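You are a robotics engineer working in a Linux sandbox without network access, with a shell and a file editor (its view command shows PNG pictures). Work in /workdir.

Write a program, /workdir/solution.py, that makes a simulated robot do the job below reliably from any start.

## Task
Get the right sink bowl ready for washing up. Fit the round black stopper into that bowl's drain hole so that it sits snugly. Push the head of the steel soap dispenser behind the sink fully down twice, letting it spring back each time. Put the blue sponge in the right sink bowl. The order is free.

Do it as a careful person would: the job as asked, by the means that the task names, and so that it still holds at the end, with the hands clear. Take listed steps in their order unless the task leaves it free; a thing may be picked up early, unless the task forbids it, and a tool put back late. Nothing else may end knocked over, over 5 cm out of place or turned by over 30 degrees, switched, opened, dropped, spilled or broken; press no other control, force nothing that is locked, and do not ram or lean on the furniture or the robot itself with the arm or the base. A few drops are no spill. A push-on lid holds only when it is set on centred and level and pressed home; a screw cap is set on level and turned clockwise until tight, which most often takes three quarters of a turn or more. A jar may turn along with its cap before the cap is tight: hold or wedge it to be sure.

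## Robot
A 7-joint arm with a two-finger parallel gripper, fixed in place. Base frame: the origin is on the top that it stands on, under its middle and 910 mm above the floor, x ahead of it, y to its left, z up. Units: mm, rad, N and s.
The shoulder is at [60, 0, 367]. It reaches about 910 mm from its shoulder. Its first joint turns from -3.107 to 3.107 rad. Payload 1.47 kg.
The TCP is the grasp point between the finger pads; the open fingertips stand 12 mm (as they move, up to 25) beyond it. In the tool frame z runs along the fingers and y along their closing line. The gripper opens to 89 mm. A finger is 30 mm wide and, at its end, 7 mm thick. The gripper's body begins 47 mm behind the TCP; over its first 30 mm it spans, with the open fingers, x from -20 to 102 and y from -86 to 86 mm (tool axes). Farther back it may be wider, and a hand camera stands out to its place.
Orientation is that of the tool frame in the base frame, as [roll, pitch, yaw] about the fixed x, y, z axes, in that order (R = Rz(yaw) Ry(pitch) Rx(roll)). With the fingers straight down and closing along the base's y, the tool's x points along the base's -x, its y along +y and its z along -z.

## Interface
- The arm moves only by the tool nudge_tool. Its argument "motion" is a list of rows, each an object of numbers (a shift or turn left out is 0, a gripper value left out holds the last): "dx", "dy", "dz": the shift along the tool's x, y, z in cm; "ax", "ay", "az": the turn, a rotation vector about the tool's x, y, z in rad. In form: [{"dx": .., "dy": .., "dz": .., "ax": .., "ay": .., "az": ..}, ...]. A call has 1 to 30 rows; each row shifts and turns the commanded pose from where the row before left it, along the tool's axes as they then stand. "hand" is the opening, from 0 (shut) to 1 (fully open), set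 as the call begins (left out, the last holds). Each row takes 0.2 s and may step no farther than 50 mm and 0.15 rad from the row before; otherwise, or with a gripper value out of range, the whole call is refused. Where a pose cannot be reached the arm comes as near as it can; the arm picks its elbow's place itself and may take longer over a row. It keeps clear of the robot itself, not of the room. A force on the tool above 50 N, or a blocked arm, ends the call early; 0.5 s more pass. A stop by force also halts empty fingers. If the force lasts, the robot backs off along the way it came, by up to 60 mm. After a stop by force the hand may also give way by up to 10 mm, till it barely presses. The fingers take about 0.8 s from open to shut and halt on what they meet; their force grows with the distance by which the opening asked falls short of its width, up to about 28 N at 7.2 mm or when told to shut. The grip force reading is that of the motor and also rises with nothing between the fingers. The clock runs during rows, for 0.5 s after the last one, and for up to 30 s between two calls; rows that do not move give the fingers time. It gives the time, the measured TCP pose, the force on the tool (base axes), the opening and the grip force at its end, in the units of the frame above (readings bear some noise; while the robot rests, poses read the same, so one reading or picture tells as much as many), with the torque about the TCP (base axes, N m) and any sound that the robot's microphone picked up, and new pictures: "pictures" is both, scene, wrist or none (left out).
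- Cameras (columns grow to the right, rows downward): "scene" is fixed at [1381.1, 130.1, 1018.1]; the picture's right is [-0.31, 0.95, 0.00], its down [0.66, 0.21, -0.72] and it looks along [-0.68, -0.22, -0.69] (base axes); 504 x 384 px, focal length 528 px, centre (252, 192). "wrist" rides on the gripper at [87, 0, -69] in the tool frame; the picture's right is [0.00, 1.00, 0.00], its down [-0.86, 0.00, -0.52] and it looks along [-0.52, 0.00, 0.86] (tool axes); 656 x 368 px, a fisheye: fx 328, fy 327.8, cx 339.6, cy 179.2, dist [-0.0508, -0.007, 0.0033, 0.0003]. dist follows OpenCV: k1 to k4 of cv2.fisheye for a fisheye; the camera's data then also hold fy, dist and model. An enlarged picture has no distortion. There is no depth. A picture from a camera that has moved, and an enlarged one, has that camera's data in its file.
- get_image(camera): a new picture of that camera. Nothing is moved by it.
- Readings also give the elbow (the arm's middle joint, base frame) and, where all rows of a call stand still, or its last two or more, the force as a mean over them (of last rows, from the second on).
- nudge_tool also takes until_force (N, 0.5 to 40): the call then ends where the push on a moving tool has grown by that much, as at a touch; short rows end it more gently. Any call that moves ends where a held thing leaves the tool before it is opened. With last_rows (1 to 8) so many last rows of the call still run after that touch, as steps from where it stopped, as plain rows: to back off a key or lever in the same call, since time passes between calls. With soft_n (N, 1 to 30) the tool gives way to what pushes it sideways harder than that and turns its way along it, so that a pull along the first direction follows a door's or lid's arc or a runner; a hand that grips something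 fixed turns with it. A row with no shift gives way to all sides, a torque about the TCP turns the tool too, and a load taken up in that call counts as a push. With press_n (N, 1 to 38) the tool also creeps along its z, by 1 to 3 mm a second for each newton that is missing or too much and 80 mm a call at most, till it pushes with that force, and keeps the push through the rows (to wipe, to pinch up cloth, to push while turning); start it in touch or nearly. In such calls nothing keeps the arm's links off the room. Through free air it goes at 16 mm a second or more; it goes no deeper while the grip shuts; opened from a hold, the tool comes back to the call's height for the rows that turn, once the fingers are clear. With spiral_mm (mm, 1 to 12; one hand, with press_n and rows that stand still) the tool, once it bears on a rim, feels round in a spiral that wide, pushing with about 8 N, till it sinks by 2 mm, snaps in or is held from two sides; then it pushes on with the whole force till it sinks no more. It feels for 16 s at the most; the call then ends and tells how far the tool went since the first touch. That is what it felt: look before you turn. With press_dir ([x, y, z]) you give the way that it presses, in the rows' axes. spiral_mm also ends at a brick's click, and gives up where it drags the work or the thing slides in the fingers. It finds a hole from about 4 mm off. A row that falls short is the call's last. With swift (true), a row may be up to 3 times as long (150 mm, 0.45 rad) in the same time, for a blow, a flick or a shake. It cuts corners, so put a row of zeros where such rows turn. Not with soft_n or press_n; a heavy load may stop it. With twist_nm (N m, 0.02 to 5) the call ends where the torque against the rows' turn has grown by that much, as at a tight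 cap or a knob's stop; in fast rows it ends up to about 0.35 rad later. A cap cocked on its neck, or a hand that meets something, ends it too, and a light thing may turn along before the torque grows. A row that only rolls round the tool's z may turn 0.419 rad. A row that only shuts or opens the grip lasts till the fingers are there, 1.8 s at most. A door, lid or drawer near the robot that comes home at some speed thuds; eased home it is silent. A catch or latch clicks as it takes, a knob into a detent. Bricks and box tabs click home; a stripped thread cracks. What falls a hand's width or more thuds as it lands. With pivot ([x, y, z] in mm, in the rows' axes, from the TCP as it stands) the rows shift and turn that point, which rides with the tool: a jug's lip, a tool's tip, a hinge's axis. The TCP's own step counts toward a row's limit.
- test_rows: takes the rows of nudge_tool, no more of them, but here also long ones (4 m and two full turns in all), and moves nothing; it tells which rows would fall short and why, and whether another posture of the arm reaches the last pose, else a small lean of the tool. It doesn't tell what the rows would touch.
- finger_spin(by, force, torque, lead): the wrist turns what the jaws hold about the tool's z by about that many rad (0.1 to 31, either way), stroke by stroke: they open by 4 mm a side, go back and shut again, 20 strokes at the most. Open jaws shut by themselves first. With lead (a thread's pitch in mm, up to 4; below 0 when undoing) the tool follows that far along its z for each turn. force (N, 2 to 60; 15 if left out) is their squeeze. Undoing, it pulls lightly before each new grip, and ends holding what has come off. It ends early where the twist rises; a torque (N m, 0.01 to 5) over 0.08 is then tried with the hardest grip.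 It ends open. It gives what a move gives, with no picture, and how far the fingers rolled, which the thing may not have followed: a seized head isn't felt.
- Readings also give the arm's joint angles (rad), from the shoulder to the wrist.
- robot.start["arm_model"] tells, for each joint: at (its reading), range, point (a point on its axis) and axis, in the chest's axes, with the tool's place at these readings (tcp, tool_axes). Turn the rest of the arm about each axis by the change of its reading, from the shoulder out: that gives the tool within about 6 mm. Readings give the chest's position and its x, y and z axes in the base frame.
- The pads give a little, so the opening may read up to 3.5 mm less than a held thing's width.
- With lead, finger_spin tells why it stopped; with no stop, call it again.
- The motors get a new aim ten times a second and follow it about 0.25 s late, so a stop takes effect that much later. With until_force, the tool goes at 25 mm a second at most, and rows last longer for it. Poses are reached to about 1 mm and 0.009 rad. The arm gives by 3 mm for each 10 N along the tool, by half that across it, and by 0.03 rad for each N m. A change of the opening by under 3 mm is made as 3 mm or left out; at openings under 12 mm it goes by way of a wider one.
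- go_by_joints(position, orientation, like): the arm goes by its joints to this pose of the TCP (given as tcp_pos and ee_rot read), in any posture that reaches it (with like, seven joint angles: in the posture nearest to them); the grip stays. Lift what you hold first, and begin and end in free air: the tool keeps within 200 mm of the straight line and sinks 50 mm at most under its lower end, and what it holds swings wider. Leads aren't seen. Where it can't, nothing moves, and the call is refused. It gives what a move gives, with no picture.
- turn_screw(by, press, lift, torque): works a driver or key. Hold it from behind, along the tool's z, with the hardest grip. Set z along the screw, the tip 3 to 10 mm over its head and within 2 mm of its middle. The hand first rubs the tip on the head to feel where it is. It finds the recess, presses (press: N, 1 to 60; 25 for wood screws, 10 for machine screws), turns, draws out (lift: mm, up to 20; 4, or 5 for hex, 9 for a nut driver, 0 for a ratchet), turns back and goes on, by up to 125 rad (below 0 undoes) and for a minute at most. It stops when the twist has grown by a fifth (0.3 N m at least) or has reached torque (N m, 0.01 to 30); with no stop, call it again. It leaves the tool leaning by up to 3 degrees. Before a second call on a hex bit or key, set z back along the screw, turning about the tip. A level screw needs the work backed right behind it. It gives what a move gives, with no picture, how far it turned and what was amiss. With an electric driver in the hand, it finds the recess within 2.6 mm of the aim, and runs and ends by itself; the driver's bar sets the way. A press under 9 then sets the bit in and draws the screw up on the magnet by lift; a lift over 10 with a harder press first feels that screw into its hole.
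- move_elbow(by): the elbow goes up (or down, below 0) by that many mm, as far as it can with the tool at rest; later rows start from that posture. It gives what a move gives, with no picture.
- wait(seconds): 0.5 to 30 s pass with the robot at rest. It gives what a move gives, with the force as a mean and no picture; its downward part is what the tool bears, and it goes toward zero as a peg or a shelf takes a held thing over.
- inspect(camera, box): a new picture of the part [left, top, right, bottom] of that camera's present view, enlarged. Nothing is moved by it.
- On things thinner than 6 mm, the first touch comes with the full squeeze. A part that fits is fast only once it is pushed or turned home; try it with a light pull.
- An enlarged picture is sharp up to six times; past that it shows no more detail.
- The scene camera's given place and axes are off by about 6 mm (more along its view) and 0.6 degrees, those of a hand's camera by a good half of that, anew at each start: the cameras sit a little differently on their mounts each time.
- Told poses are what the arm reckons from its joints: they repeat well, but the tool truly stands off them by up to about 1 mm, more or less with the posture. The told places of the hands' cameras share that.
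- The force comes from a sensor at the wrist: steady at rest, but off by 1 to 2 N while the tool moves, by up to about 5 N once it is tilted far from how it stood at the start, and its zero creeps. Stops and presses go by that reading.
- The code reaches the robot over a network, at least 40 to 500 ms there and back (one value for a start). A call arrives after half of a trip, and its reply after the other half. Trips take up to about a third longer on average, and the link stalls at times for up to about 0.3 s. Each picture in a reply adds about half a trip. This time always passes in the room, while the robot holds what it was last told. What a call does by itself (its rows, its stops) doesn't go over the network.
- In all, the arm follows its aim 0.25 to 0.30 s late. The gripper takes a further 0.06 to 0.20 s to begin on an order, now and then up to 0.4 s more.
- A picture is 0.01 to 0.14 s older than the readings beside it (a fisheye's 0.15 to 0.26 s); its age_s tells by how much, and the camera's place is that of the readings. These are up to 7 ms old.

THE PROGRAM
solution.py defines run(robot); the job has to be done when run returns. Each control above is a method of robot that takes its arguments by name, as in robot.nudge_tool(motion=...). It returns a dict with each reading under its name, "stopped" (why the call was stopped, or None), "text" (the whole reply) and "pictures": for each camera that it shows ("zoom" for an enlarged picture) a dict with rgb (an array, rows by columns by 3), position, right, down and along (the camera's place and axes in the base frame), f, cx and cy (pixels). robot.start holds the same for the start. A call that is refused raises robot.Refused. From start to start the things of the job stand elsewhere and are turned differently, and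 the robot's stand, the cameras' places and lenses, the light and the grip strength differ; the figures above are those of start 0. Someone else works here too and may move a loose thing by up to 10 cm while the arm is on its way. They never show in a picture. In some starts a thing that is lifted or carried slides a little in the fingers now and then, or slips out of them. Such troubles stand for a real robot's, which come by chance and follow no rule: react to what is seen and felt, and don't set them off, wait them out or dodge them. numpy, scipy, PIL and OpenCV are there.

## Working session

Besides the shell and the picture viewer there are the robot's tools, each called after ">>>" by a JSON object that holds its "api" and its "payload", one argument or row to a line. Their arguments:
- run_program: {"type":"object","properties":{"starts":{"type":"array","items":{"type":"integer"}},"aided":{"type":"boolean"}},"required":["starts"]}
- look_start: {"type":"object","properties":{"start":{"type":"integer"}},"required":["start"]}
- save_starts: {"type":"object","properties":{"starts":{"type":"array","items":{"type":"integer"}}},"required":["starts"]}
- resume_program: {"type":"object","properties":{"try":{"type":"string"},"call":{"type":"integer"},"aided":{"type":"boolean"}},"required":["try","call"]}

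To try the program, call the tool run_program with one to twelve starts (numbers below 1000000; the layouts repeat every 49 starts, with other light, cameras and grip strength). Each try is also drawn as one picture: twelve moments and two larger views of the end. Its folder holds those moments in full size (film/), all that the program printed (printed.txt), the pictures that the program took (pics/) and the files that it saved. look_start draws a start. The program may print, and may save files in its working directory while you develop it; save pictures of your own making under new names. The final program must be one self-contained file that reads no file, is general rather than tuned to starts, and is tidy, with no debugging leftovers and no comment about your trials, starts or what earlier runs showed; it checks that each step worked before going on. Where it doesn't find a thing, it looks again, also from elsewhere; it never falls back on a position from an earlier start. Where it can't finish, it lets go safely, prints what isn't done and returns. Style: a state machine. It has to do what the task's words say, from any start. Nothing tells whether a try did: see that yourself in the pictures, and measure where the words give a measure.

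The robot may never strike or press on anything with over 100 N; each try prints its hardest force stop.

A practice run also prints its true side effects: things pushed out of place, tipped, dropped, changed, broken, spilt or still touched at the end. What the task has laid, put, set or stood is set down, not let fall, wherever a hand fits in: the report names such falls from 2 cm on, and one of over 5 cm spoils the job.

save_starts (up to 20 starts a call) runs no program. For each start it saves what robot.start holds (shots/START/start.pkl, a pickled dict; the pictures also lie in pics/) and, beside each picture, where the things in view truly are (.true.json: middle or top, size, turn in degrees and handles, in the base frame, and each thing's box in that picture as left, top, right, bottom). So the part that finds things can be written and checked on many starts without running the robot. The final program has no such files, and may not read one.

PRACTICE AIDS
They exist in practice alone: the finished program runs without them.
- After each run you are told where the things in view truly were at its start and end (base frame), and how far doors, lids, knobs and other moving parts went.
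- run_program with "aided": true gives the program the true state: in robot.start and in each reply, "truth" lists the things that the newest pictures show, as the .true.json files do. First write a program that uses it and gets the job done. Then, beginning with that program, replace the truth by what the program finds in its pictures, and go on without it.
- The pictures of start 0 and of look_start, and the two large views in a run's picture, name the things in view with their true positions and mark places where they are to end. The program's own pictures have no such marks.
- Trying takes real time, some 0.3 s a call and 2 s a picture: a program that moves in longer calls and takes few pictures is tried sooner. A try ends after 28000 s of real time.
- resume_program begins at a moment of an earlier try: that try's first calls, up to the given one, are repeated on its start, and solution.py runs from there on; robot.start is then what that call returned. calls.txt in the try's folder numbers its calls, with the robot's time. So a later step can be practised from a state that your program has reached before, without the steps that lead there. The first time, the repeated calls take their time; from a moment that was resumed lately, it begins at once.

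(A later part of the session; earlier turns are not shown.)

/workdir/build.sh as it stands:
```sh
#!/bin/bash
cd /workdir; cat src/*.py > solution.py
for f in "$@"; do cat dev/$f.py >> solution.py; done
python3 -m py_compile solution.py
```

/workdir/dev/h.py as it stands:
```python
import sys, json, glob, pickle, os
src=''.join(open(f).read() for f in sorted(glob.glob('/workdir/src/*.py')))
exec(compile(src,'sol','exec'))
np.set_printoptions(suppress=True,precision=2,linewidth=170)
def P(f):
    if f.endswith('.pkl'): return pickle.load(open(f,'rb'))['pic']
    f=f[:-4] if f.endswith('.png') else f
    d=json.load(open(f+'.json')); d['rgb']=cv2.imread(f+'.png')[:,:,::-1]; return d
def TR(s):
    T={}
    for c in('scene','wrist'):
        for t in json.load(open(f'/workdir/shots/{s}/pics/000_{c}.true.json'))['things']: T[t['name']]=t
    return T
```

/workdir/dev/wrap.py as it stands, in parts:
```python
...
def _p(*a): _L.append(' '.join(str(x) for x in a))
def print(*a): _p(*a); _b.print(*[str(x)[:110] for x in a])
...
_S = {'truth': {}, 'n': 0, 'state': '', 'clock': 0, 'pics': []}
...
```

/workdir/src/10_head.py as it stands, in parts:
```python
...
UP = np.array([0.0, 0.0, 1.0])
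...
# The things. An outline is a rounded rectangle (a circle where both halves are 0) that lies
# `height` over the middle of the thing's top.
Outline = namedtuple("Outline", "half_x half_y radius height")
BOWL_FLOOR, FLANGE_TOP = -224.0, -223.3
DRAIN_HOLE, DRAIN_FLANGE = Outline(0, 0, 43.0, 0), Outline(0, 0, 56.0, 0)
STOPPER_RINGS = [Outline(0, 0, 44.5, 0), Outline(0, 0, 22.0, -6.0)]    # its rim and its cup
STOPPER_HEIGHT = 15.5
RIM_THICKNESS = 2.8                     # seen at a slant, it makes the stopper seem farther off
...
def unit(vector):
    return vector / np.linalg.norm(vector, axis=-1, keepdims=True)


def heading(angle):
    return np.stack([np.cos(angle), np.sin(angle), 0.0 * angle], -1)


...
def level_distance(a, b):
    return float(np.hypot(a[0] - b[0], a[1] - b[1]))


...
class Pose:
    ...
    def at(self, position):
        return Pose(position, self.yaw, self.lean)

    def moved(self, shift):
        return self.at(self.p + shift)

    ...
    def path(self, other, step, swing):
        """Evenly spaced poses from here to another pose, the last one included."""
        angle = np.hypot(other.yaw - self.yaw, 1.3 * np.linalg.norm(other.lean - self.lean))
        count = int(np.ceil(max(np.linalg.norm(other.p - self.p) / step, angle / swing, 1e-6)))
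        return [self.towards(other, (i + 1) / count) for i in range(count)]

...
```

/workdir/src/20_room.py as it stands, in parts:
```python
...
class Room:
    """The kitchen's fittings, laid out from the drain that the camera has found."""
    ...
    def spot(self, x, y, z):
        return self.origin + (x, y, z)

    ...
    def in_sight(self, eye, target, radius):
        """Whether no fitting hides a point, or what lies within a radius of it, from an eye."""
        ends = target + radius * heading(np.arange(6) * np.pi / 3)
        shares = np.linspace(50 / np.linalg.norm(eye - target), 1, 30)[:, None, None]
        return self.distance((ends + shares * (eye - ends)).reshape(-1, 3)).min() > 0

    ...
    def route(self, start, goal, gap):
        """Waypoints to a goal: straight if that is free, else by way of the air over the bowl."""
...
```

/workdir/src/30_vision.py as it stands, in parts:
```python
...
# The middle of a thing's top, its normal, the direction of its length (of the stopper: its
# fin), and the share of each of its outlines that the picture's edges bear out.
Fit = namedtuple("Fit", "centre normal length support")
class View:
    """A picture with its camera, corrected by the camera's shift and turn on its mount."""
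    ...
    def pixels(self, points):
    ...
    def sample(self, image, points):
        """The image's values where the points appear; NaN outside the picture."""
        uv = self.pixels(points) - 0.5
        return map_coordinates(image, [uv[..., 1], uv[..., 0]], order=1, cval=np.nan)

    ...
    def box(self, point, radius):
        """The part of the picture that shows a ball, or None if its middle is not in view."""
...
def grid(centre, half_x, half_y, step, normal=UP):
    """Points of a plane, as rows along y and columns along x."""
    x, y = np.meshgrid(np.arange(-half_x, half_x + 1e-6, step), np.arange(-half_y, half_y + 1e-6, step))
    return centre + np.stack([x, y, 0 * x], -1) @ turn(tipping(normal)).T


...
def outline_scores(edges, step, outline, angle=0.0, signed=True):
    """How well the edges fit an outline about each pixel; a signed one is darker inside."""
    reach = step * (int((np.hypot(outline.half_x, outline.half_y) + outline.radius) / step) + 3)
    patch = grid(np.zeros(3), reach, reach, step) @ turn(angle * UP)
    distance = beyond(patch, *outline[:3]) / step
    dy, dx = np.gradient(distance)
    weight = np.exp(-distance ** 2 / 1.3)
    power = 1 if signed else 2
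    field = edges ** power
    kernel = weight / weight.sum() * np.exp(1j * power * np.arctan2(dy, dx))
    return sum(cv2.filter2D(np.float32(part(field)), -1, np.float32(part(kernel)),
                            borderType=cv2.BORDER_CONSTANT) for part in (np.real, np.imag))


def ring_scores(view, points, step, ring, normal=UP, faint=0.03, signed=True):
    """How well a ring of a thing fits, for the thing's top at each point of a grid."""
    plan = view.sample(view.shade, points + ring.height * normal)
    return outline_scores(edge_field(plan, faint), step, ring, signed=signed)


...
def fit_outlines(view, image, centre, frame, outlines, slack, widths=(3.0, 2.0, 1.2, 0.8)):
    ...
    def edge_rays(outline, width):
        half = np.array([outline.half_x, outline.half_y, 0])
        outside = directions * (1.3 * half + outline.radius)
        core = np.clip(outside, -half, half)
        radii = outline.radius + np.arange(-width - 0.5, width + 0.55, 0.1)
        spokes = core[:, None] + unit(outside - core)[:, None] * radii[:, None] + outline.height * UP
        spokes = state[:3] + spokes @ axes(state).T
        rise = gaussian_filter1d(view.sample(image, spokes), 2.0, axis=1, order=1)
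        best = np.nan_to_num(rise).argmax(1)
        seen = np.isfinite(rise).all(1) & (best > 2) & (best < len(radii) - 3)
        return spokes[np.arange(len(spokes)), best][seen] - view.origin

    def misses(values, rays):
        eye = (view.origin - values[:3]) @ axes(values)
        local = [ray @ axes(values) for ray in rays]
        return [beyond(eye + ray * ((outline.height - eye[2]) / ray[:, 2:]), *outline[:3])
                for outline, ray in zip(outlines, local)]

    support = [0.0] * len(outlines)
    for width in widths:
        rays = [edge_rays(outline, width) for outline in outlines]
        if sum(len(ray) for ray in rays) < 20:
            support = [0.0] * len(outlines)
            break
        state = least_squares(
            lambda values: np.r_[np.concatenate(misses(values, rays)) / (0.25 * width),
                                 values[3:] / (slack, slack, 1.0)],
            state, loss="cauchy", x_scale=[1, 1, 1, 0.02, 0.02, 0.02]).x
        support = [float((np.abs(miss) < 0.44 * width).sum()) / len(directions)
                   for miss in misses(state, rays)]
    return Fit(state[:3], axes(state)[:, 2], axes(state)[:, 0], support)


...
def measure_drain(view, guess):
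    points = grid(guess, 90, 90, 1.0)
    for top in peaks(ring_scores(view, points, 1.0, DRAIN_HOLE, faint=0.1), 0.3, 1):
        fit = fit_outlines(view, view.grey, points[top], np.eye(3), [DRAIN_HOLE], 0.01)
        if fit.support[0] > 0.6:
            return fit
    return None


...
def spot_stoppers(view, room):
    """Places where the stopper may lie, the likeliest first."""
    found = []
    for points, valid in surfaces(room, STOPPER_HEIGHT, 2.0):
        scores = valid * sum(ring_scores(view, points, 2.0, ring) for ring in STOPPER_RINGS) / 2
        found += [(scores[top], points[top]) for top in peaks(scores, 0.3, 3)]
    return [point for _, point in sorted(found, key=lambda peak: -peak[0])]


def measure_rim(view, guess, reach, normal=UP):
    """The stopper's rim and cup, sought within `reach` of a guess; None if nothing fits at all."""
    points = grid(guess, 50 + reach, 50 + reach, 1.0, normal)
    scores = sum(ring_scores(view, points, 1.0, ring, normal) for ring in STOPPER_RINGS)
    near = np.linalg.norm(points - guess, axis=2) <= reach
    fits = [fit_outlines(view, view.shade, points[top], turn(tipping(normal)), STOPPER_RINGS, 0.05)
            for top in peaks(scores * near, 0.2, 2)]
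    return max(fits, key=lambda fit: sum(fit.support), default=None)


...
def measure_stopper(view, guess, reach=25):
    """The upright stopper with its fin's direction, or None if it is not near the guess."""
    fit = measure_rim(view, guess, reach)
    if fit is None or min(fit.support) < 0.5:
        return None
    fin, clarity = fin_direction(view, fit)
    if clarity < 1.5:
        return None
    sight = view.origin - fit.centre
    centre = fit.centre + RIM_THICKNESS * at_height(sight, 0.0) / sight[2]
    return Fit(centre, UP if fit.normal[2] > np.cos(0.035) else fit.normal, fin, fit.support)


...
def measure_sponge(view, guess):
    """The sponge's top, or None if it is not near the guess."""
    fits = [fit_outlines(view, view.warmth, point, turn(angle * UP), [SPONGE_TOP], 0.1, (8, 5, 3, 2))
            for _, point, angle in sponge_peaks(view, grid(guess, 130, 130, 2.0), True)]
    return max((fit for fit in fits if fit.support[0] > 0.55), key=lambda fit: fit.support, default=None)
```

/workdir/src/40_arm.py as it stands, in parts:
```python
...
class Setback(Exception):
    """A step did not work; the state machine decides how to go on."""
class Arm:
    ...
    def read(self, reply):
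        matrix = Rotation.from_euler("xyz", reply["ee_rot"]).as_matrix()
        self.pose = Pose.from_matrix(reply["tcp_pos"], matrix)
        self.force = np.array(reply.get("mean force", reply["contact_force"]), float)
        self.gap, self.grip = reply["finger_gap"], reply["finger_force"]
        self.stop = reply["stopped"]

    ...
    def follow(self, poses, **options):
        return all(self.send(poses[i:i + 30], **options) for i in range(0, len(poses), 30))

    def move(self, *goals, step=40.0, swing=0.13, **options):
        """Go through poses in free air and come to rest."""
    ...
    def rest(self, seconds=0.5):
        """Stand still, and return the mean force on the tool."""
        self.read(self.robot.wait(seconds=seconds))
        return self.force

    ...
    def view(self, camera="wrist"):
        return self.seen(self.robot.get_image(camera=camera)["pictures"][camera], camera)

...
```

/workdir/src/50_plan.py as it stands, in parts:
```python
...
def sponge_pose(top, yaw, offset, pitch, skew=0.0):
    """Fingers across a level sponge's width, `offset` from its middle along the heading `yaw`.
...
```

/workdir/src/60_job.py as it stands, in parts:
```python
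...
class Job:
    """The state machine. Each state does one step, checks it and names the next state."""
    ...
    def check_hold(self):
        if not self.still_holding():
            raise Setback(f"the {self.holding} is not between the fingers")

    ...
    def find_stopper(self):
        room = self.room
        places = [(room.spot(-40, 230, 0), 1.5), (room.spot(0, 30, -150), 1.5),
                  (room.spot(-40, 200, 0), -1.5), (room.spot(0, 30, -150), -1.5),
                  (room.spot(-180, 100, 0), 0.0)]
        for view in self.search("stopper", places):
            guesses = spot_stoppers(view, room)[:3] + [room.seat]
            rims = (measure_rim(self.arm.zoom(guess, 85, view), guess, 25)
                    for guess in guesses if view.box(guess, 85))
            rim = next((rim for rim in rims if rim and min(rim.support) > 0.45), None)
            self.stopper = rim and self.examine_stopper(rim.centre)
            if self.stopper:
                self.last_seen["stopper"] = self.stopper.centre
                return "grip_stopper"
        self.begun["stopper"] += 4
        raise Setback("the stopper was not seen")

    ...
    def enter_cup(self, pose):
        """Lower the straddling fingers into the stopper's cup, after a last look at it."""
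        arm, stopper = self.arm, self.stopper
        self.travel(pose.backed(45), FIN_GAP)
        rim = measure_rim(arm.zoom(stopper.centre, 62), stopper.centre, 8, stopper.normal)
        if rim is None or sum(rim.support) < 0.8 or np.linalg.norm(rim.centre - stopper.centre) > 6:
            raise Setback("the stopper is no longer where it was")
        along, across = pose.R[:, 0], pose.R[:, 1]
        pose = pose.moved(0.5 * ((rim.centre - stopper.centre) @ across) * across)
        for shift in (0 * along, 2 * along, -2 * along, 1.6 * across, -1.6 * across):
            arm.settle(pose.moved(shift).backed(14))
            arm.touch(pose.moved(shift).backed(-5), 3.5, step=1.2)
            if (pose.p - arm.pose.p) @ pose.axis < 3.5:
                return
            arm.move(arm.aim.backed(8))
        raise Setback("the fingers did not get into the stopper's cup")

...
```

>>> {"api": "run_program", "payload": {
  "starts": [66,63,67,64],
  "aided": true
}}

```text
start 66: the program ran to its end; ended at 183 s after 182 calls; force stops 0; side effects: none; picture: runs/016_start66/film.png
truly, at the start (base frame, mm): sink stopper middle [660.0, 60.0, 9.0], turned -73.0 degrees; disposer mouth top [571.0, -202.0, -238.0], turned -180.0 degrees; soap pump middle [585.0, -420.0, 81.0], slid to -0.0 (shut 0.0, open 14.0); scrub sponge middle [681.0, -392.0, 10.0]; right sink bowl top [577.0, -175.0, -224.0], turned -180.0 degrees; tap spout middle [773.0, -332.0, 315.0], turned to 0.0 degrees (shut -50.0, open 50.0); round trivet middle [277.0, -188.0, 3.0], turned -180.0 degrees
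truly, at the end (base frame, mm): sink stopper middle [545.0, -159.0, -216.0], turned 91.0 degrees; disposer mouth top [571.0, -202.0, -238.0], turned -180.0 degrees; soap pump middle [585.0, -420.0, 81.0], slid to -0.0 (shut 0.0, open 14.0); scrub sponge middle [681.0, -392.0, 10.0]; right sink bowl top [577.0, -175.0, -224.0], turned -180.0 degrees; round trivet middle [277.0, -188.0, 3.0], turned -180.0 degrees; tap spout middle [773.0, -332.0, 315.0], turned to 0.0 degrees (shut -50.0, open 50.0); soap dish middle [443.0, -412.0, 10.0], turned -180.0 degrees; soap pump collar middle [569.0, -426.0, 49.0], turned to 0.0 degrees (shut 0.0, open 70.0); dirty mug middle [115.0, -200.0, 48.0], turned 35.0 degrees; disposer button middle [225.0, -380.0, 13.0], slid to -0.0 (shut 0.0, open 6.0)
truly, parts that move: soap pump slides from 0 (shut) to 14 (open) mm: -0 at the start, -0 to -0 on the way, -0 at the end; tap spout turns from -50 (shut) to 50 (open) degrees: 0 at the start, 0 to 0 on the way, 0 at the end; soap pump collar turns from 0 (shut) to 70 (open) degrees: 0 at the start, 0 to 0 on the way, 0 at the end; tap heat knob turns from 0 (shut) to 60 (open) degrees: 0 at the start, 0 to 0 on the way, 0 at the end; disposer button slides from 0 (shut) to 6 (open) mm: -0 at the start, -0 to -0 on the way, -0 at the end; disposer plate turns from 0 (shut) to 360 (open) degrees: 0 at the start, 0 to 0 on the way, 0 at the end; right sink cupboard door turns from 0 (shut) to 100 (open) degrees: 0 at the start, 0 to 0 on the way, 0 at the end; dishwasher program dial turns from 0 (shut) to 240 (open) degrees: 0 at the start, 0 to 0 on the way, 0 at the end
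carry_stopper: dropped
carry_stopper: dropped
find_stopper: the stopper was not seen
find_stopper: the stopper was not seen
find_stopper: the stopper was not seen
Not done: the stopper is not seated in the drain
Not done: the soap pump was pressed home 0 of 2 times
Not done: the sponge is not set down in the right bowl

start 63: the program ran to its end; ended at 230 s after 200 calls; force stops 0; side effects: stopper was dropped, not set down; picture: runs/016_start63/film.png
truly, at the start (base frame, mm): sink stopper middle [388.0, 72.0, 9.0], turned -126.0 degrees; disposer mouth top [521.0, -202.0, -238.0], turned 180.0 degrees; soap pump middle [535.0, -421.0, 81.0], slid to -0.0 (shut 0.0, open 14.0); scrub sponge middle [631.0, -392.0, 10.0]; right sink bowl top [527.0, -176.0, -224.0], turned 180.0 degrees; tap spout middle [723.0, -332.0, 315.0], turned to 0.0 degrees (shut -50.0, open 50.0)
truly, at the end (base frame, mm): sink stopper middle [520.0, -271.0, -214.0], turned -162.0 degrees; disposer mouth top [521.0, -202.0, -238.0], turned 180.0 degrees; soap pump middle [535.0, -421.0, 81.0], slid to -0.0 (shut 0.0, open 14.0); scrub sponge middle [631.0, -392.0, 10.0]; right sink bowl top [527.0, -176.0, -224.0], turned 180.0 degrees; round trivet middle [226.0, -188.0, 3.0], turned 180.0 degrees; tap spout middle [723.0, -332.0, 315.0], turned to 0.0 degrees (shut -50.0, open 50.0); soap dish middle [392.0, -412.0, 10.0], turned 180.0 degrees; soap pump collar middle [519.0, -426.0, 49.0], turned to 0.0 degrees (shut 0.0, open 70.0); dirty mug middle [65.0, -200.0, 48.0], turned 35.0 degrees; disposer button middle [175.0, -380.0, 13.0], slid to -0.0 (shut 0.0, open 6.0)
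truly, parts that move: soap pump slides from 0 (shut) to 14 (open) mm: -0 at the start, -0 to -0 on the way, -0 at the end; tap spout turns from -50 (shut) to 50 (open) degrees: 0 at the start, 0 to 0 on the way, 0 at the end; tap lever turns from 0 (shut) to 30 (open) degrees: 0 at the start, 0 to 0 on the way, 0 at the end; soap pump collar turns from 0 (shut) to 70 (open) degrees: 0 at the start, 0 to 0 on the way, 0 at the end; tap heat knob turns from 0 (shut) to 60 (open) degrees: 0 at the start, 0 to 0 on the way, 0 at the end; disposer button slides from 0 (shut) to 6 (open) mm: -0 at the start, -0 to -0 on the way, -0 at the end; disposer plate turns from 0 (shut) to 360 (open) degrees: 0 at the start, 0 to 0 on the way, 0 at the end; right sink cupboard door turns from 0 (shut) to 100 (open) degrees: 0 at the start, 0 to 0 on the way, 0 at the end
carry_stopper: dropped
carry_stopper: dropped
carry_stopper: dropped
carry_stopper: dropped
find_stopper: the stopper was not seen
find_stopper: the stopper was not seen
Not done: the stopper is not seated in the drain
Not done: the soap pump was pressed home 0 of 2 times
Not done: the sponge is not set down in the right bowl

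start 67: the program ran to its end; ended at 315 s after 208 calls; force stops 0; side effects: stopper was dropped, not set down; picture: runs/016_start67/film.png
truly, at the start (base frame, mm): sink stopper middle [485.0, 63.0, 9.0], turned -162.0 degrees; disposer mouth top [621.0, -202.0, -238.0], turned 180.0 degrees; soap pump middle [635.0, -421.0, 81.0], slid to -0.0 (shut 0.0, open 14.0); scrub sponge middle [731.0, -392.0, 10.0]; right sink bowl top [627.0, -176.0, -224.0], turned 180.0 degrees; round trivet middle [326.0, -188.0, 3.0], turned 180.0 degrees
truly, at the end (base frame, mm): sink stopper middle [561.0, -184.0, -216.0], turned -173.0 degrees; disposer mouth top [621.0, -202.0, -238.0], turned 180.0 degrees; soap pump middle [635.0, -421.0, 81.0], slid to -0.0 (shut 0.0, open 14.0); scrub sponge middle [731.0, -392.0, 10.0]; right sink bowl top [627.0, -176.0, -224.0], turned 180.0 degrees; round trivet middle [326.0, -188.0, 3.0], turned 180.0 degrees; tap spout middle [823.0, -332.0, 315.0], turned to 0.0 degrees (shut -50.0, open 50.0); soap dish middle [492.0, -412.0, 10.0], turned 180.0 degrees; soap pump collar middle [619.0, -426.0, 49.0], turned to 0.0 degrees (shut 0.0, open 70.0); dirty mug middle [165.0, -200.0, 48.0], turned 35.0 degrees; disposer button middle [275.0, -380.0, 13.0], slid to -0.0 (shut 0.0, open 6.0)
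truly, parts that move: soap pump slides from 0 (shut) to 14 (open) mm: -0 at the start, -0 to -0 on the way, -0 at the end; tap spout turns from -50 (shut) to 50 (open) degrees: 0 at the start, 0 to 0 on the way, 0 at the end; tap lever turns from 0 (shut) to 30 (open) degrees: 0 at the start, 0 to 0 on the way, 0 at the end; soap pump collar turns from 0 (shut) to 70 (open) degrees: 0 at the start, 0 to 0 on the way, 0 at the end; tap heat knob turns from 0 (shut) to 60 (open) degrees: 0 at the start, 0 to 0 on the way, 0 at the end; disposer button slides from 0 (shut) to 6 (open) mm: -0 at the start, -0 to -0 on the way, -0 at the end; disposer plate turns from 0 (shut) to 360 (open) degrees: 0 at the start, 0 to 0 on the way, 0 at the end; dishwasher program dial turns from 0 (shut) to 240 (open) degrees: 0 at the start, 0 to 0 on the way, 0 at the end
grip_stopper: the stopper is no longer where it was
carry_stopper: dropped
carry_stopper: dropped
carry_stopper: dropped
find_stopper: the stopper was not seen
find_stopper: the stopper was not seen
Not done: the stopper is not seated in the drain
Not done: the soap pump was pressed home 0 of 2 times
Not done: the sponge is not set down in the right bowl

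start 64: the program ran to its end; ended at 217 s after 164 calls; force stops 0; side effects: none; picture: runs/016_start64/film.png
truly, at the start (base frame, mm): sink stopper middle [764.0, 77.0, 9.0], turned -158.0 degrees; disposer mouth top [621.0, -202.0, -238.0], turned 180.0 degrees; soap pump middle [635.0, -421.0, 81.0], slid to -0.0 (shut 0.0, open 14.0); scrub sponge middle [731.0, -392.0, 10.0]; right sink bowl top [627.0, -176.0, -224.0], turned 180.0 degrees; round trivet middle [326.0, -188.0, 3.0], turned 180.0 degrees; tap spout middle [823.0, -332.0, 315.0], turned to 0.0 degrees (shut -50.0, open 50.0); dirty mug middle [165.0, -200.0, 48.0], turned 35.0 degrees
truly, at the end (base frame, mm): sink stopper middle [688.0, -163.0, -216.0], turned 129.0 degrees; disposer mouth top [621.0, -202.0, -238.0], turned 180.0 degrees; soap pump middle [635.0, -421.0, 81.0], slid to -0.0 (shut 0.0, open 14.0); scrub sponge middle [731.0, -392.0, 10.0]; right sink bowl top [627.0, -176.0, -224.0], turned 180.0 degrees; round trivet middle [326.0, -188.0, 3.0], turned 180.0 degrees; tap spout middle [823.0, -332.0, 315.0], turned to 0.0 degrees (shut -50.0, open 50.0); soap dish middle [492.0, -412.0, 10.0], turned 180.0 degrees; soap pump collar middle [619.0, -426.0, 49.0], turned to 0.0 degrees (shut 0.0, open 70.0); dirty mug middle [165.0, -200.0, 48.0], turned 35.0 degrees; disposer button middle [275.0, -380.0, 13.0], slid to -0.0 (shut 0.0, open 6.0)
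truly, parts that move: soap pump slides from 0 (shut) to 14 (open) mm: -0 at the start, -0 to -0 on the way, -0 at the end; tap spout turns from -50 (shut) to 50 (open) degrees: 0 at the start, 0 to 0 on the way, 0 at the end; soap pump collar turns from 0 (shut) to 70 (open) degrees: 0 at the start, 0 to 0 on the way, 0 at the end; tap lever turns from 0 (shut) to 30 (open) degrees: 0 at the start, 0 to 0 on the way, 0 at the end; tap heat knob turns from 0 (shut) to 60 (open) degrees: 0 at the start, 0 to 0 on the way, 0 at the end; disposer button slides from 0 (shut) to 6 (open) mm: -0 at the start, -0 to -0 on the way, -0 at the end; disposer plate turns from 0 (shut) to 360 (open) degrees: 0 at the start, 0 to 0 on the way, 0 at the end; right sink cupboard door turns from 0 (shut) to 100 (open) degrees: 0 at the start, 0 to 0 on the way, 0 at the end
carry_stopper: dropped
find_stopper: the stopper was not seen
find_stopper: the stopper was not seen
find_stopper: the stopper was not seen
Not done: the stopper is not seated in the drain
Not done: the soap pump was pressed home 0 of 2 times
Not done: the sponge is not set down in the right bowl
```

```bash
cd /workdir; grep -h DROP runs/016*/log.txt | cut -c1-120; for s in 66 63 67 64; do grep "TRUE stopper" runs/016_start$s/log.txt | tail -1; done; python3 - <<'E'
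import sys; sys.path.insert(0,'dev')
from h import *
ims=[]
for s,c in ((66,[545,-159,-216]),(63,[520,-271,-214]),(67,[561,-184,-216]),(64,[688,-163,-216])):
    best=None
    for f in sorted(glob.glob(f'runs/016_start{s}/pics/*.png'))[-30:]:
        v=View(P(f)); c=np.array(c,float); uv=v.pixels(c); d=np.linalg.norm(c-v.origin)
        if (uv>30).all() and (uv<v.size-30).all() and v.origin[2]>-100:
            sc=v.focal[0]/d
            if best is None or sc>best[0]: best=(sc,f,v,uv)
    sc,f,v,uv=best; print(f,sc)
    pts=grid(c,80,80,0.4)
    im=np.dstack([np.nan_to_num(v.sample(v.rgb[:,:,k],pts)) for k in (2,1,0)])
    ims.append(255*(im/255)**0.6)
cv2.imwrite('/tmp/a.png',np.hstack(ims))
E
```

```text
DROP at [-98.8 160.1  49. ] -> [[565.0, -274.0, -215.0], -108.0, 2, None]
DROP at [-115.2  205.8   49. ] -> [[403.0, 12.0, 9.0], -111.0, 0, None]
DROP at [ 77.3 174.5  49. ] -> [[575.0, -72.0, -216.0], -135.0, 0, None]
DROP at [-86.8 166.3  49. ] -> [[520.0, -271.0, -214.0], -162.0, 177, None]
DROP at [ 75.  196.9  49. ] -> [[688.0, -163.0, -216.0], 129.0, 180, None]
DROP at [-98.9 204.   49. ] -> [[468.0, 15.0, 9.0], -73.0, 0, None]
DROP at [-27.6 154.5  49. ] -> [[545.0, -159.0, -216.0], 91.0, 180, None]
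DROP at [-34.6 185.9  49. ] -> [[590.0, -108.0, -216.0], -148.0, 0, None]
DROP at [-62.3 214.3  49. ] -> [[560.0, 24.0, 9.0], -146.0, 0, None]
DROP at [-99.3 166.3  49. ] -> [[561.0, -184.0, -216.0], -173.0, 0, None]
     TRUE stopper [545.0,-159.0,-216.0] 91.0 180
     TRUE stopper [520.0,-271.0,-214.0] -162.0 177
     TRUE stopper [561.0,-184.0,-216.0] -173.0 0
     TRUE stopper [688.0,-163.0,-216.0] 129.0 180
runs/016_start66/pics/178_zoom.png 3.73505834148892
runs/016_start63/pics/203_zoom.png 3.456003327669695
runs/016_start67/pics/238_zoom.png 4.136631429800291
runs/016_start64/pics/163_zoom.png 3.689182862121374[ WARN:0@3.293] global loadsave.cpp:1063 imwrite_ Unsupported depth image for selected encoder is fallbacked to CV_8U.
```

View /tmp/a.png

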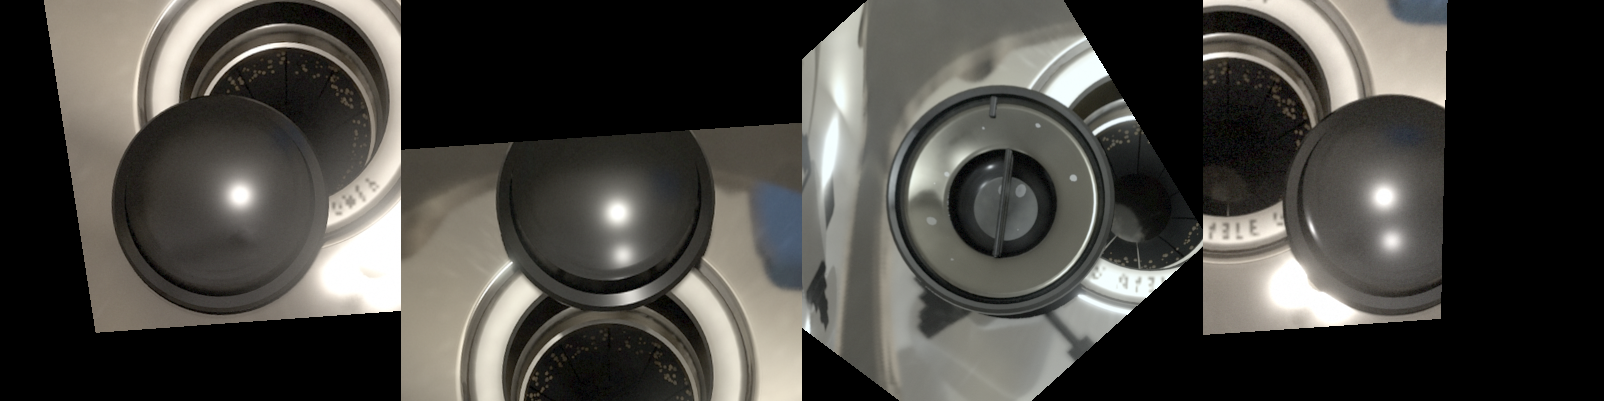

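```bash
cd /workdir; awk '/^DROP at \[-99.3/{f=1} f' runs/016_start67/log.txt | cut -c1-170 | head -24
```

```text
DROP at [-99.3 166.3  49. ] -> [[561.0, -184.0, -216.0], -173.0, 0, None]
carry_stopper: dropped
== recover t=170 #103
       #105 [573.2, -111.5, 48.9] F [0.1, 0.1, -0.1] gap 8.0 0.0 hand=0.10 
== find_stopper t=176 #106
       #107 [589.2, -134.4, 46.9] F [0.1, 0.1, -0.1] gap 88.8 0.1 hand=1.00 
     spot_stoppers #108 [[ 565.8 -182.7 -208.5] [ 211.8 -195.7   15.5] [621.8  34.3  15.5] [ 733.8  -68.7 -208.5] [423.8 -87.7  15.5] [ 573.8  -56.7 -208.5]]
     measure_rim #109 Fit([ 562.2 -181.9 -213.1] [-0.02 -0.02  1.  ] [1.   0.   0.02] [0.79 0.97])
     measure_rim #112 Fit([ 562.5 -182.1 -209.6] [-0.13  0.01  0.99] [ 0.98 -0.13  0.13] [0.41 0.64])
     measure_stopper #112 None
     measure_rim #115 Fit([ 561.1 -184.2 -208.9] [-0.16 -0.09  0.98] [0.69 0.7  0.17] [0.43 0.38])
     measure_stopper #115 None
     spot_stoppers #117 [[ 623.8 -186.7 -208.5] [ 565.8 -180.7 -208.5] [ 571.8 -154.7 -208.5] [ 451.8 -455.7   15.5] [ 511.8 -397.7   15.5] [ 503.8 -465.7   15.5]]
     measure_rim #118 Fit([ 623.6 -184.8 -204. ] [0.04 0.04 1.  ] [ 1.    0.   -0.04] [0.34 0.43])
     measure_rim #119 Fit([ 564.1 -192.2 -219.6] [-0.02 -0.01  1.  ] [1.   0.   0.02] [0.35 0.92])
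     measure_rim #120 Fit([ 553.6 -135.3 -163.1] [ 0.09 -0.15  0.99] [0.67 0.74 0.05] [0.42 0.31])
     measure_rim #121 Fit([ 624.3 -193.8 -219.7] [0.07 0.08 0.99] [ 0.99 -0.14 -0.06] [0.47 0.38])
     spot_stoppers #123 [[ 563.8 -182.7 -208.5] [ 623.8 -194.7 -208.5] [ 497.8 -469.7   15.5] [ 473.8 -473.7   15.5] [ 193.8 -185.7   15.5] [ 571.8 -156.7 -208.5]]
     measure_rim #124 Fit([ 562.1 -187.3 -216.4] [-0.01  0.01  1.  ] [ 1.   -0.    0.01] [0.75 0.97])
     measure_rim #127 Fit([ 560.2 -178.6 -216.9] [-0.07  0.02  1.  ] [ 0.99 -0.15  0.08] [0.64 0.18])
     measure_stopper #127 None
     measure_rim #130 Fit([ 561.  -184.2 -209.1] [-0.17 -0.07  0.98] [0.8  0.57 0.18] [0.41 0.35])
     measure_stopper #130 None
     spot_stoppers #132 [[1015.8 -149.7   15.5] [1011.8 -173.7   15.5] [1047.8  -13.7   15.5] [ 577.8  -88.7 -208.5] [ 577.8  -66.7 -208.5] [ 595.8  -84.7 -208.5]]
```

```bash
cd /workdir; cat > dev/m.py <<'E'
import sys; sys.path.insert(0,'/workdir/dev')
from h import *
def pics(run):
    """(meta, View) of each picture of a run"""
    meta=json.load(open(f'/workdir/runs/{run}/meta.json')); out=[]
    files=sorted(glob.glob(f'/workdir/runs/{run}/pics/*.json')); J=[(f,json.load(open(f))) for f in files if 'true' not in f]
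    for m in meta:
        for f,j in J:
            if np.allclose(j['position'],m['position'],atol=0.02) and abs(j['f']-m['f'])<0.05 and abs(j['cx']-m['cx'])<0.06:
                m['file']=f[:-5]; out.append(m); break
    return out
def V(m): return View(P(m['file']),m['cam'] if m['cam']!='zoom' else 'wrist',np.array(m['mount'])*(m['cam']!='scene'))
def plan(v,c,half=80,res=0.4,g=0.6,normal=UP):
    pts=grid(np.array(c,float),half,half,res,normal)
    im=np.dstack([np.nan_to_num(v.sample(v.rgb[:,:,k],pts)) for k in (2,1,0)])
    return np.uint8(255*(im/255)**g)
E
python3 - <<'E'
import sys; sys.path.insert(0,'/workdir/dev')
from m import *
M=pics('016_start67'); ims=[]
for m in M:
    if m['n'] in (109,112,115,127): 
        v=V(m); print(m['n'],v.origin); ims.append(plan(v,[561,-184,-208.5],70,0.35))
cv2.imwrite('/tmp/a.png',np.hstack(ims))
E
```

```text
109 [ 635.79 -208.02  118.21]
112 [ 625.98 -205.85  -22.08]
115 [ 613.27 -124.62   -2.78]
127 [ 625.86 -211.46  -25.18]
```

View /tmp/a.png

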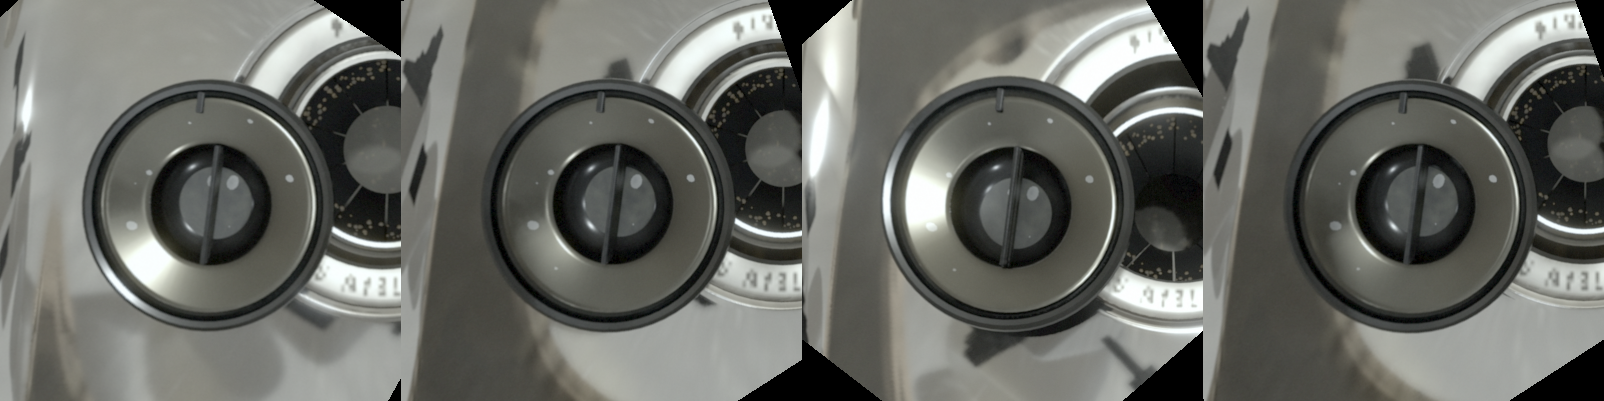

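```bash
cd /workdir; cat > dev/t2.py <<'E'
import sys; sys.path.insert(0,'/workdir/dev')
from m import *
D=[]
for run in sorted(glob.glob('/workdir/runs/01[2356]_*')):
    run=run.split('/')[-1]
    if not os.path.exists(f'/workdir/runs/{run}/meta.json'): continue
    for m in pics(run):
        t=m['truth'].get('sink stopper')
        if m['cam']=='zoom' and t and t[2] is not None and t[2]<8 and 'stopper' in m['state']:
            j=json.load(open(m['file']+'.json')); c=np.array(t[0])+[0,0,7.0]
            d=np.linalg.norm(c-j['position']); ax=np.array([j[k] for k in('right','down','along')]); l=ax@(c-j['position'])
            if l[2]>0 and np.hypot(*l[:2])<20: m['c']=c; m['d']=d; m['run']=run; D.append(m)
pickle.dump(D,open('/tmp/D.pkl','wb')); print(len(D), Counter(m['state'] for m in D))
res=[]
for m in [m for m in D if m['d']<260 and m['state']!='grip_stopper'][::3]:
    v=V(m); f=measure_rim(v,m['c'],10)
    if f is None or min(f.support)<0.85: continue
    a=np.arange(120)*2*np.pi/120; r=np.arange(35,42,0.1)
    pts=f.centre+heading(a)[:,None]*r[:,None]
    g=gaussian_filter1d(v.sample(v.shade,pts),2,axis=1,order=1); e=r[np.nan_to_num(g).argmin(1)]
    s=least_squares(lambda x:(x[0]+x[1]*np.cos(a)+x[2]*np.sin(a)-e)/0.3,[39,0,0],loss='cauchy').x
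    sight=v.origin-f.centre; k=sight[:2]/sight[2]
    res.append([s[0],-(s[1:]@k)/(k@k),np.linalg.norm(k),(np.abs(s[0]+s[1]*np.cos(a)+s[2]*np.sin(a)-e)<0.35).mean(),f.centre[2]])
res=np.array(res); print(res[:14]); print(np.median(res,0))
E
python3 dev/t2.py
```

```text
58 Counter({'grip_stopper': 36, 'centre_stopper': 9, 'find_stopper': 8, 'drag_stopper': 5})
[[38.47  0.67  0.38  0.49 16.69]]
[38.47  0.67  0.38  0.49 16.69]
```

```bash
cd /workdir; python3 - <<'E'
p='dev/t2.py'; s=open(p).read()
s=s.replace("if l[2]>0 and np.hypot(*l[:2])<20:","uv=np.array([j['cx'],j['cy']])+j['f']*l[:2]/l[2]; sz=np.array(cv2.imread(m['file']+'.png').shape[1::-1])\n            if l[2]>0 and (np.abs(uv-sz/2)<0.17*sz).all():")
open(p,'w').write(s)
E
python3 dev/t2.py
```

```text
232 Counter({'find_stopper': 133, 'check_stopper': 49, 'grip_stopper': 36, 'centre_stopper': 9, 'drag_stopper': 5})
[[  38.69    0.77    0.4     0.74   15.93]
 [  37.83   -1.91    0.39    0.96 -221.36]
 [  38.5     0.83    0.35    0.57   15.2 ]
 [  37.96   -1.04    0.34    0.96 -221.81]
 [  38.65    1.13    0.35    0.67   15.35]
 [  38.66    0.77    0.37    0.58   15.46]
 [  37.88   -1.72    0.35    0.94 -221.39]
 [  38.7     0.73    0.36    0.68   15.97]
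 [  38.62    1.02    0.34    0.71   15.7 ]
 [  37.76   -1.93    0.34    0.83 -221.36]
 [  37.95   -1.04    0.35    0.83 -221.46]
 [  38.71    0.81    0.37    0.72   15.58]
 [  38.57    0.69    0.38    0.74   16.22]
 [  38.57    2.23    0.23    0.59   14.76]]
[38.57  0.77  0.36  0.72 15.45]
```

```bash
cd /workdir; python3 - <<'E'
p='src/10_head.py'; s=open(p).read()
s=s.replace('''# `height` over the middle of the thing's top.
Outline = namedtuple("Outline", "half_x half_y radius height")''','''# `height` over the middle of the thing's top; it is darker inside (sign 1) or outside (-1).
Outline = namedtuple("Outline", "half_x half_y radius height sign", defaults=[1])''')
open(p,'w').write(s)
p='src/30_vision.py'; s=open(p).read()
s=s.replace('''"""How well the edges fit an outline about each pixel; a signed one is darker inside."""''','''"""How well the edges fit an outline about each pixel, with or without regard to its sign."""''')
s=s.replace("field = edges ** power","field = (outline.sign * edges) ** power")
s=s.replace("rise = gaussian_filter1d(view","rise = outline.sign * gaussian_filter1d(view")
open(p,'w').write(s)
E
cat > dev/t3.py <<'E'
import sys; sys.path.insert(0,'/workdir/dev')
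import h
from m import *
from multiprocessing import Pool
D=[m for m in pickle.load(open('/tmp/D.pkl','rb')) if m['d']<260]
RIM,CUP=STOPPER_RINGS[:2]; ST=Outline(0,0,38.1,-1.3,-1)
def one(m):
    v=V(m); out=[]
    for rings in ([RIM,CUP],[ST,CUP],[RIM,ST,CUP]):
        h.STOPPER_RINGS[:]=rings
        f=measure_rim(v,m['c']+[4,-3,-3],25)
        if f is None: out.append([np.nan]*7); continue
        sight=v.origin-f.centre; k=unit(sight[:2]); e=f.centre-m['c']
        out.append([e[:2]@k,np.cross(k,e[:2]),e[2],np.arccos(f.normal[2]),f.support[0],f.support[-2],f.support[-1]])
    return out
R=np.array(Pool(8).map(one,D))
grp=np.array([('grip ' if m['state'] in('grip_stopper','drag_stopper','centre_stopper') else 'look ')+('counter' if m['c'][2]>0 else 'seat' if m['c'][2]<-218 else 'floor') for m in D])
for g in sorted(set(grp)):
    print(g,(grp==g).sum())
    for i in range(3):
        r=R[grp==g,i]; print('   med',np.nanmedian(r,0),'sd',np.nanstd(r[:,:3],0),'maxtilt %.2f'%np.nanmax(r[:,3]),'minsup',np.nanmin(r[:,4:],0))
E
nproc; python3 dev/t3.py 2>&1 | grep -v -i -E "deprec|np.cross"
```

```text
2
grip counter 38
   med [-1.87 -0.67  0.53  0.01  0.65  0.65  0.83] sd [1.74 1.3  2.5 ] maxtilt 0.13 minsup [0.3  0.3  0.23]
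   med [-2.04 -0.63  0.05  0.01  0.76  0.76  0.63] sd [1.05 1.33 1.25] maxtilt 0.06 minsup [0.36 0.36 0.26]
   med [-1.64 -0.68  0.43  0.01  0.65  0.71  0.62] sd [0.94 1.32 0.42] maxtilt 0.03 minsup [0.39 0.38 0.32]
grip floor 3
   med [-2.27 -1.15  0.97  0.01  0.54  0.54  0.86] sd [1.59 2.33 1.83] maxtilt 0.08 minsup [0.36 0.36 0.49]
   med [-1.96 -0.05  1.22  0.04  0.59  0.59  0.68] sd [0.27 1.84 0.52] maxtilt 0.05 minsup [0.56 0.56 0.65]
   med [-1.86 -0.    1.02  0.01  0.67  0.7   0.82] sd [0.35 1.9  0.21] maxtilt 0.04 minsup [0.62 0.56 0.52]
grip seat 9
   med [-2.42  1.04  0.88  0.01  0.66  0.66  0.86] sd [1.07 1.43 0.3 ] maxtilt 0.07 minsup [0.39 0.39 0.56]
   med [-2.45  1.07  0.28  0.02  0.71  0.71  0.65] sd [1.05 1.46 0.37] maxtilt 0.05 minsup [0.65 0.65 0.46]
   med [-2.32  1.14  0.54  0.    0.68  0.7   0.74] sd [1.05 1.46 0.32] maxtilt 0.01 minsup [0.58 0.57 0.61]
look counter 56
   med [-1.45 -0.03 -0.65  0.01  0.94  0.94  0.91] sd [1.71 1.53 2.02] maxtilt 0.27 minsup [0.35 0.35 0.33]
   med [-1.21 -0.18  0.62  0.05  0.79  0.79  0.61] sd [1.64 1.25 1.23] maxtilt 0.20 minsup [0.51 0.51 0.45]
   med [-1.26 -0.21 -0.48  0.    0.95  0.82  0.83] sd [1.48 1.24 0.54] maxtilt 0.03 minsup [0.79 0.51 0.38]
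look floor 18
   med [ 0.46  1.64 -0.79  0.01  0.78  0.78  0.98] sd [1.61 1.6  2.33] maxtilt 0.13 minsup [0.4  0.4  0.18]
   med [ 1.2   1.62 -0.63  0.01  0.86  0.86  0.7 ] sd [1.45 1.65 1.48] maxtilt 0.09 minsup [0.64 0.64 0.38]
   med [ 1.18  1.66 -0.66  0.01  0.77  0.92  0.73] sd [1.38 1.68 1.2 ] maxtilt 0.05 minsup [0.71 0.64 0.69]
look seat 49
   med [-1.21  0.22 -0.52  0.01  0.84  0.84  0.98] sd [1.38 1.06 0.43] maxtilt 0.02 minsup [0.73 0.73 0.73]
   med [-1.28  0.17 -0.57  0.    0.99  0.99  0.98] sd [1.37 1.05 0.43] maxtilt 0.01 minsup [0.98 0.98 0.71]
   med [-1.2   0.22 -0.58  0.01  0.86  0.99  0.88] sd [1.37 1.06 0.4 ] maxtilt 0.01 minsup [0.71 0.93 0.71]
```

```bash
cd /workdir; python3 - <<'E'
p='src/10_head.py'; s=open(p).read()
s=s.replace('''STOPPER_RINGS = [Outline(0, 0, 44.5, 0), Outline(0, 0, 22.0, -6.0)]    # its rim and its cup
''','''STOPPER_RINGS = [Outline(0, 0, 44.5, 0),            # its rim,
                 Outline(0, 0, 38.1, -1.3, -1),     # its steel face
                 Outline(0, 0, 22.0, -6.0)]         # and the cup in its middle
''')
open(p,'w').write(s)
p='src/30_vision.py'; s=open(p).read()
s=s.replace("# fin), and the share of each of its outlines that the picture's edges bear out.","# fin), and the share of its outlines that the picture's edges bear out.")
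s=s.replace("    support = [0.0] * len(outlines)\n    for width","    support = 0.0\n    for width")
s=s.replace("            support = [0.0] * len(outlines)\n","            support = 0.0\n")
s=s.replace('''        support = [float((np.abs(miss) < 0.44 * width).sum()) / len(directions)
                   for miss in misses(state, rays)]
''','''        hits = np.abs(np.concatenate(misses(state, rays))) < 0.44 * width
        support = hits.sum() / (len(directions) * len(outlines))
''')
s=s.replace("fit.support[0]","fit.support").replace("key=lambda fit: sum(fit.support)","key=lambda fit: fit.support").replace("min(fit.support) < 0.5","fit.support < 0.58")
s=s.replace("scores = valid * sum(ring_scores(view, points, 2.0, ring) for ring in STOPPER_RINGS) / 2","scores = valid * np.mean([ring_scores(view, points, 2.0, ring) for ring in STOPPER_RINGS], 0)")
s=s.replace("The stopper's rim and cup, sought","The stopper's rings, sought")
open(p,'w').write(s)
p='src/60_job.py'; s=open(p).read()
s=s.replace("min(rim.support) > 0.45","rim.support > 0.5").replace("sum(rim.support) < 0.8","rim.support < 0.4")
open(p,'w').write(s)
E
cat > dev/t4.py <<'E'
import sys; sys.path.insert(0,'/workdir/dev')
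from m import *
from multiprocessing import Pool
D=pickle.load(open('/tmp/D.pkl','rb'))
def one(m):
    f=measure_rim(V(m),m['c']+[4,-3,-3],25); return f.support if f else 0
W=[]
for run in sorted(glob.glob('/workdir/runs/01[56]_*')):
    run=run.split('/')[-1]; seen=set()
    drain=[float(x) for x in [l for l in open(f'/workdir/runs/{run}/log.txt') if 'calibrate' in l][0].split('[[')[1].split(']')[0].split()]
    for m in pics(run):
        t=m['truth'].get('sink stopper')
        if m['cam']=='wrist' and m['state']=='find_stopper' and t: m['drain']=drain; m['run']=run; W.append(m)
def two(m):
    v=V(m); room=Room(m['drain']); t=m['truth']['sink stopper']; c=np.array(t[0])+[0,0,7]
    G=spot_stoppers(v,room); rank=[i for i,g in enumerate(G) if level_distance(g,c)<15]
    vis=v.box(c,10) is not None and room.in_sight(v.origin,c,30)
    return m['run'][-2:],m['n'],t[2]>90,bool(vis),rank[:1],len(G)
P_=Pool(2)
S=np.array(P_.map(one,D)); 
for name,sel in (('far',[m['d']>260 for m in D]),('near',[m['d']<260 and m['state'] in('find_stopper','check_stopper') for m in D]),('grip',[m['state'] not in('find_stopper','check_stopper') for m in D])): print(name,np.sort(S[sel])[:10])
R=P_.map(two,W); print(Counter((r[2],r[3],tuple(r[4])) for r in R)); print([r for r in R if not r[2] and r[3] and r[4]!=[0]])
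E
python3 dev/t4.py
```

```text
far [0.59 0.59 0.6  0.6  0.61 0.61 0.62 0.63 0.65 0.66]
near [0.6  0.69 0.7  0.71 0.73 0.77 0.78 0.78 0.8  0.8 ]
grip [0.45 0.57 0.58 0.6  0.62 0.62 0.62 0.62 0.62 0.63]
Counter({(False, True, (0,)): 104, (True, True, ()): 33, (True, False, ()): 12, (False, False, ()): 4, (False, True, ()): 1})
[('63', 74, False, True, [], 0)]
```

```bash
cd /workdir; cat > dev/drop2.py <<'E'

# ---- experiment: let the sponge fall at random points near the rim, again and again
_orig_carry = Job.carry_sponge
Job.PARTS = {"pump": ("find_pump", 1), "sponge": ("find_sponge", 14)}
_fp = Job.find_pump
def _find_pump(self):
    _fp(self); self.done.add('pump'); return 'next_part'
Job.find_pump = _find_pump
def _carry(self):
    arm, room = self.arm, self.room
    _S['drops'] = _S.get('drops', 0) + 1
    if _S['drops'] > 6: return _orig_carry(self)
    rng = np.random.default_rng(int(arm.pose.p[0] * 10) + _S['drops'])
    y = rng.uniform(0, 90)
    if _S['drops'] == 1:
        a = arm.aim; d = np.array([0, 1., 0.1])
    else:
        g = self.sponge_grip
        a = sponge_pose(room.spot(0, 225, 35), np.pi / 2, g.offset, g.pitch, g.skew); d = np.array([0, -1., 0.1])
        if arm.aim.p[2] < 0: arm.move(*room.route(arm.aim, arm.aim.at(room.spot(0, 30, 60)), 48), step=25.)
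        arm.move(a.at(room.spot(0, 30, 60)), a, step=25.)
    arm.move(a.moved(max(y - 15, 0.1) * d), step=22.)
    self.check_hold()
    arm.follow(arm.aim.path(a.moved(130 * d), 22, 0.1), hand=0.9)
    arm.rest(2.0); arm.view('scene')
    _p('DROP at', y, '->', _S['truth'].get('scrub sponge'))
    raise Setback('dropped')
Job.carry_sponge = _carry
E
./build.sh wrap drop2
```

```text
(no output)
```

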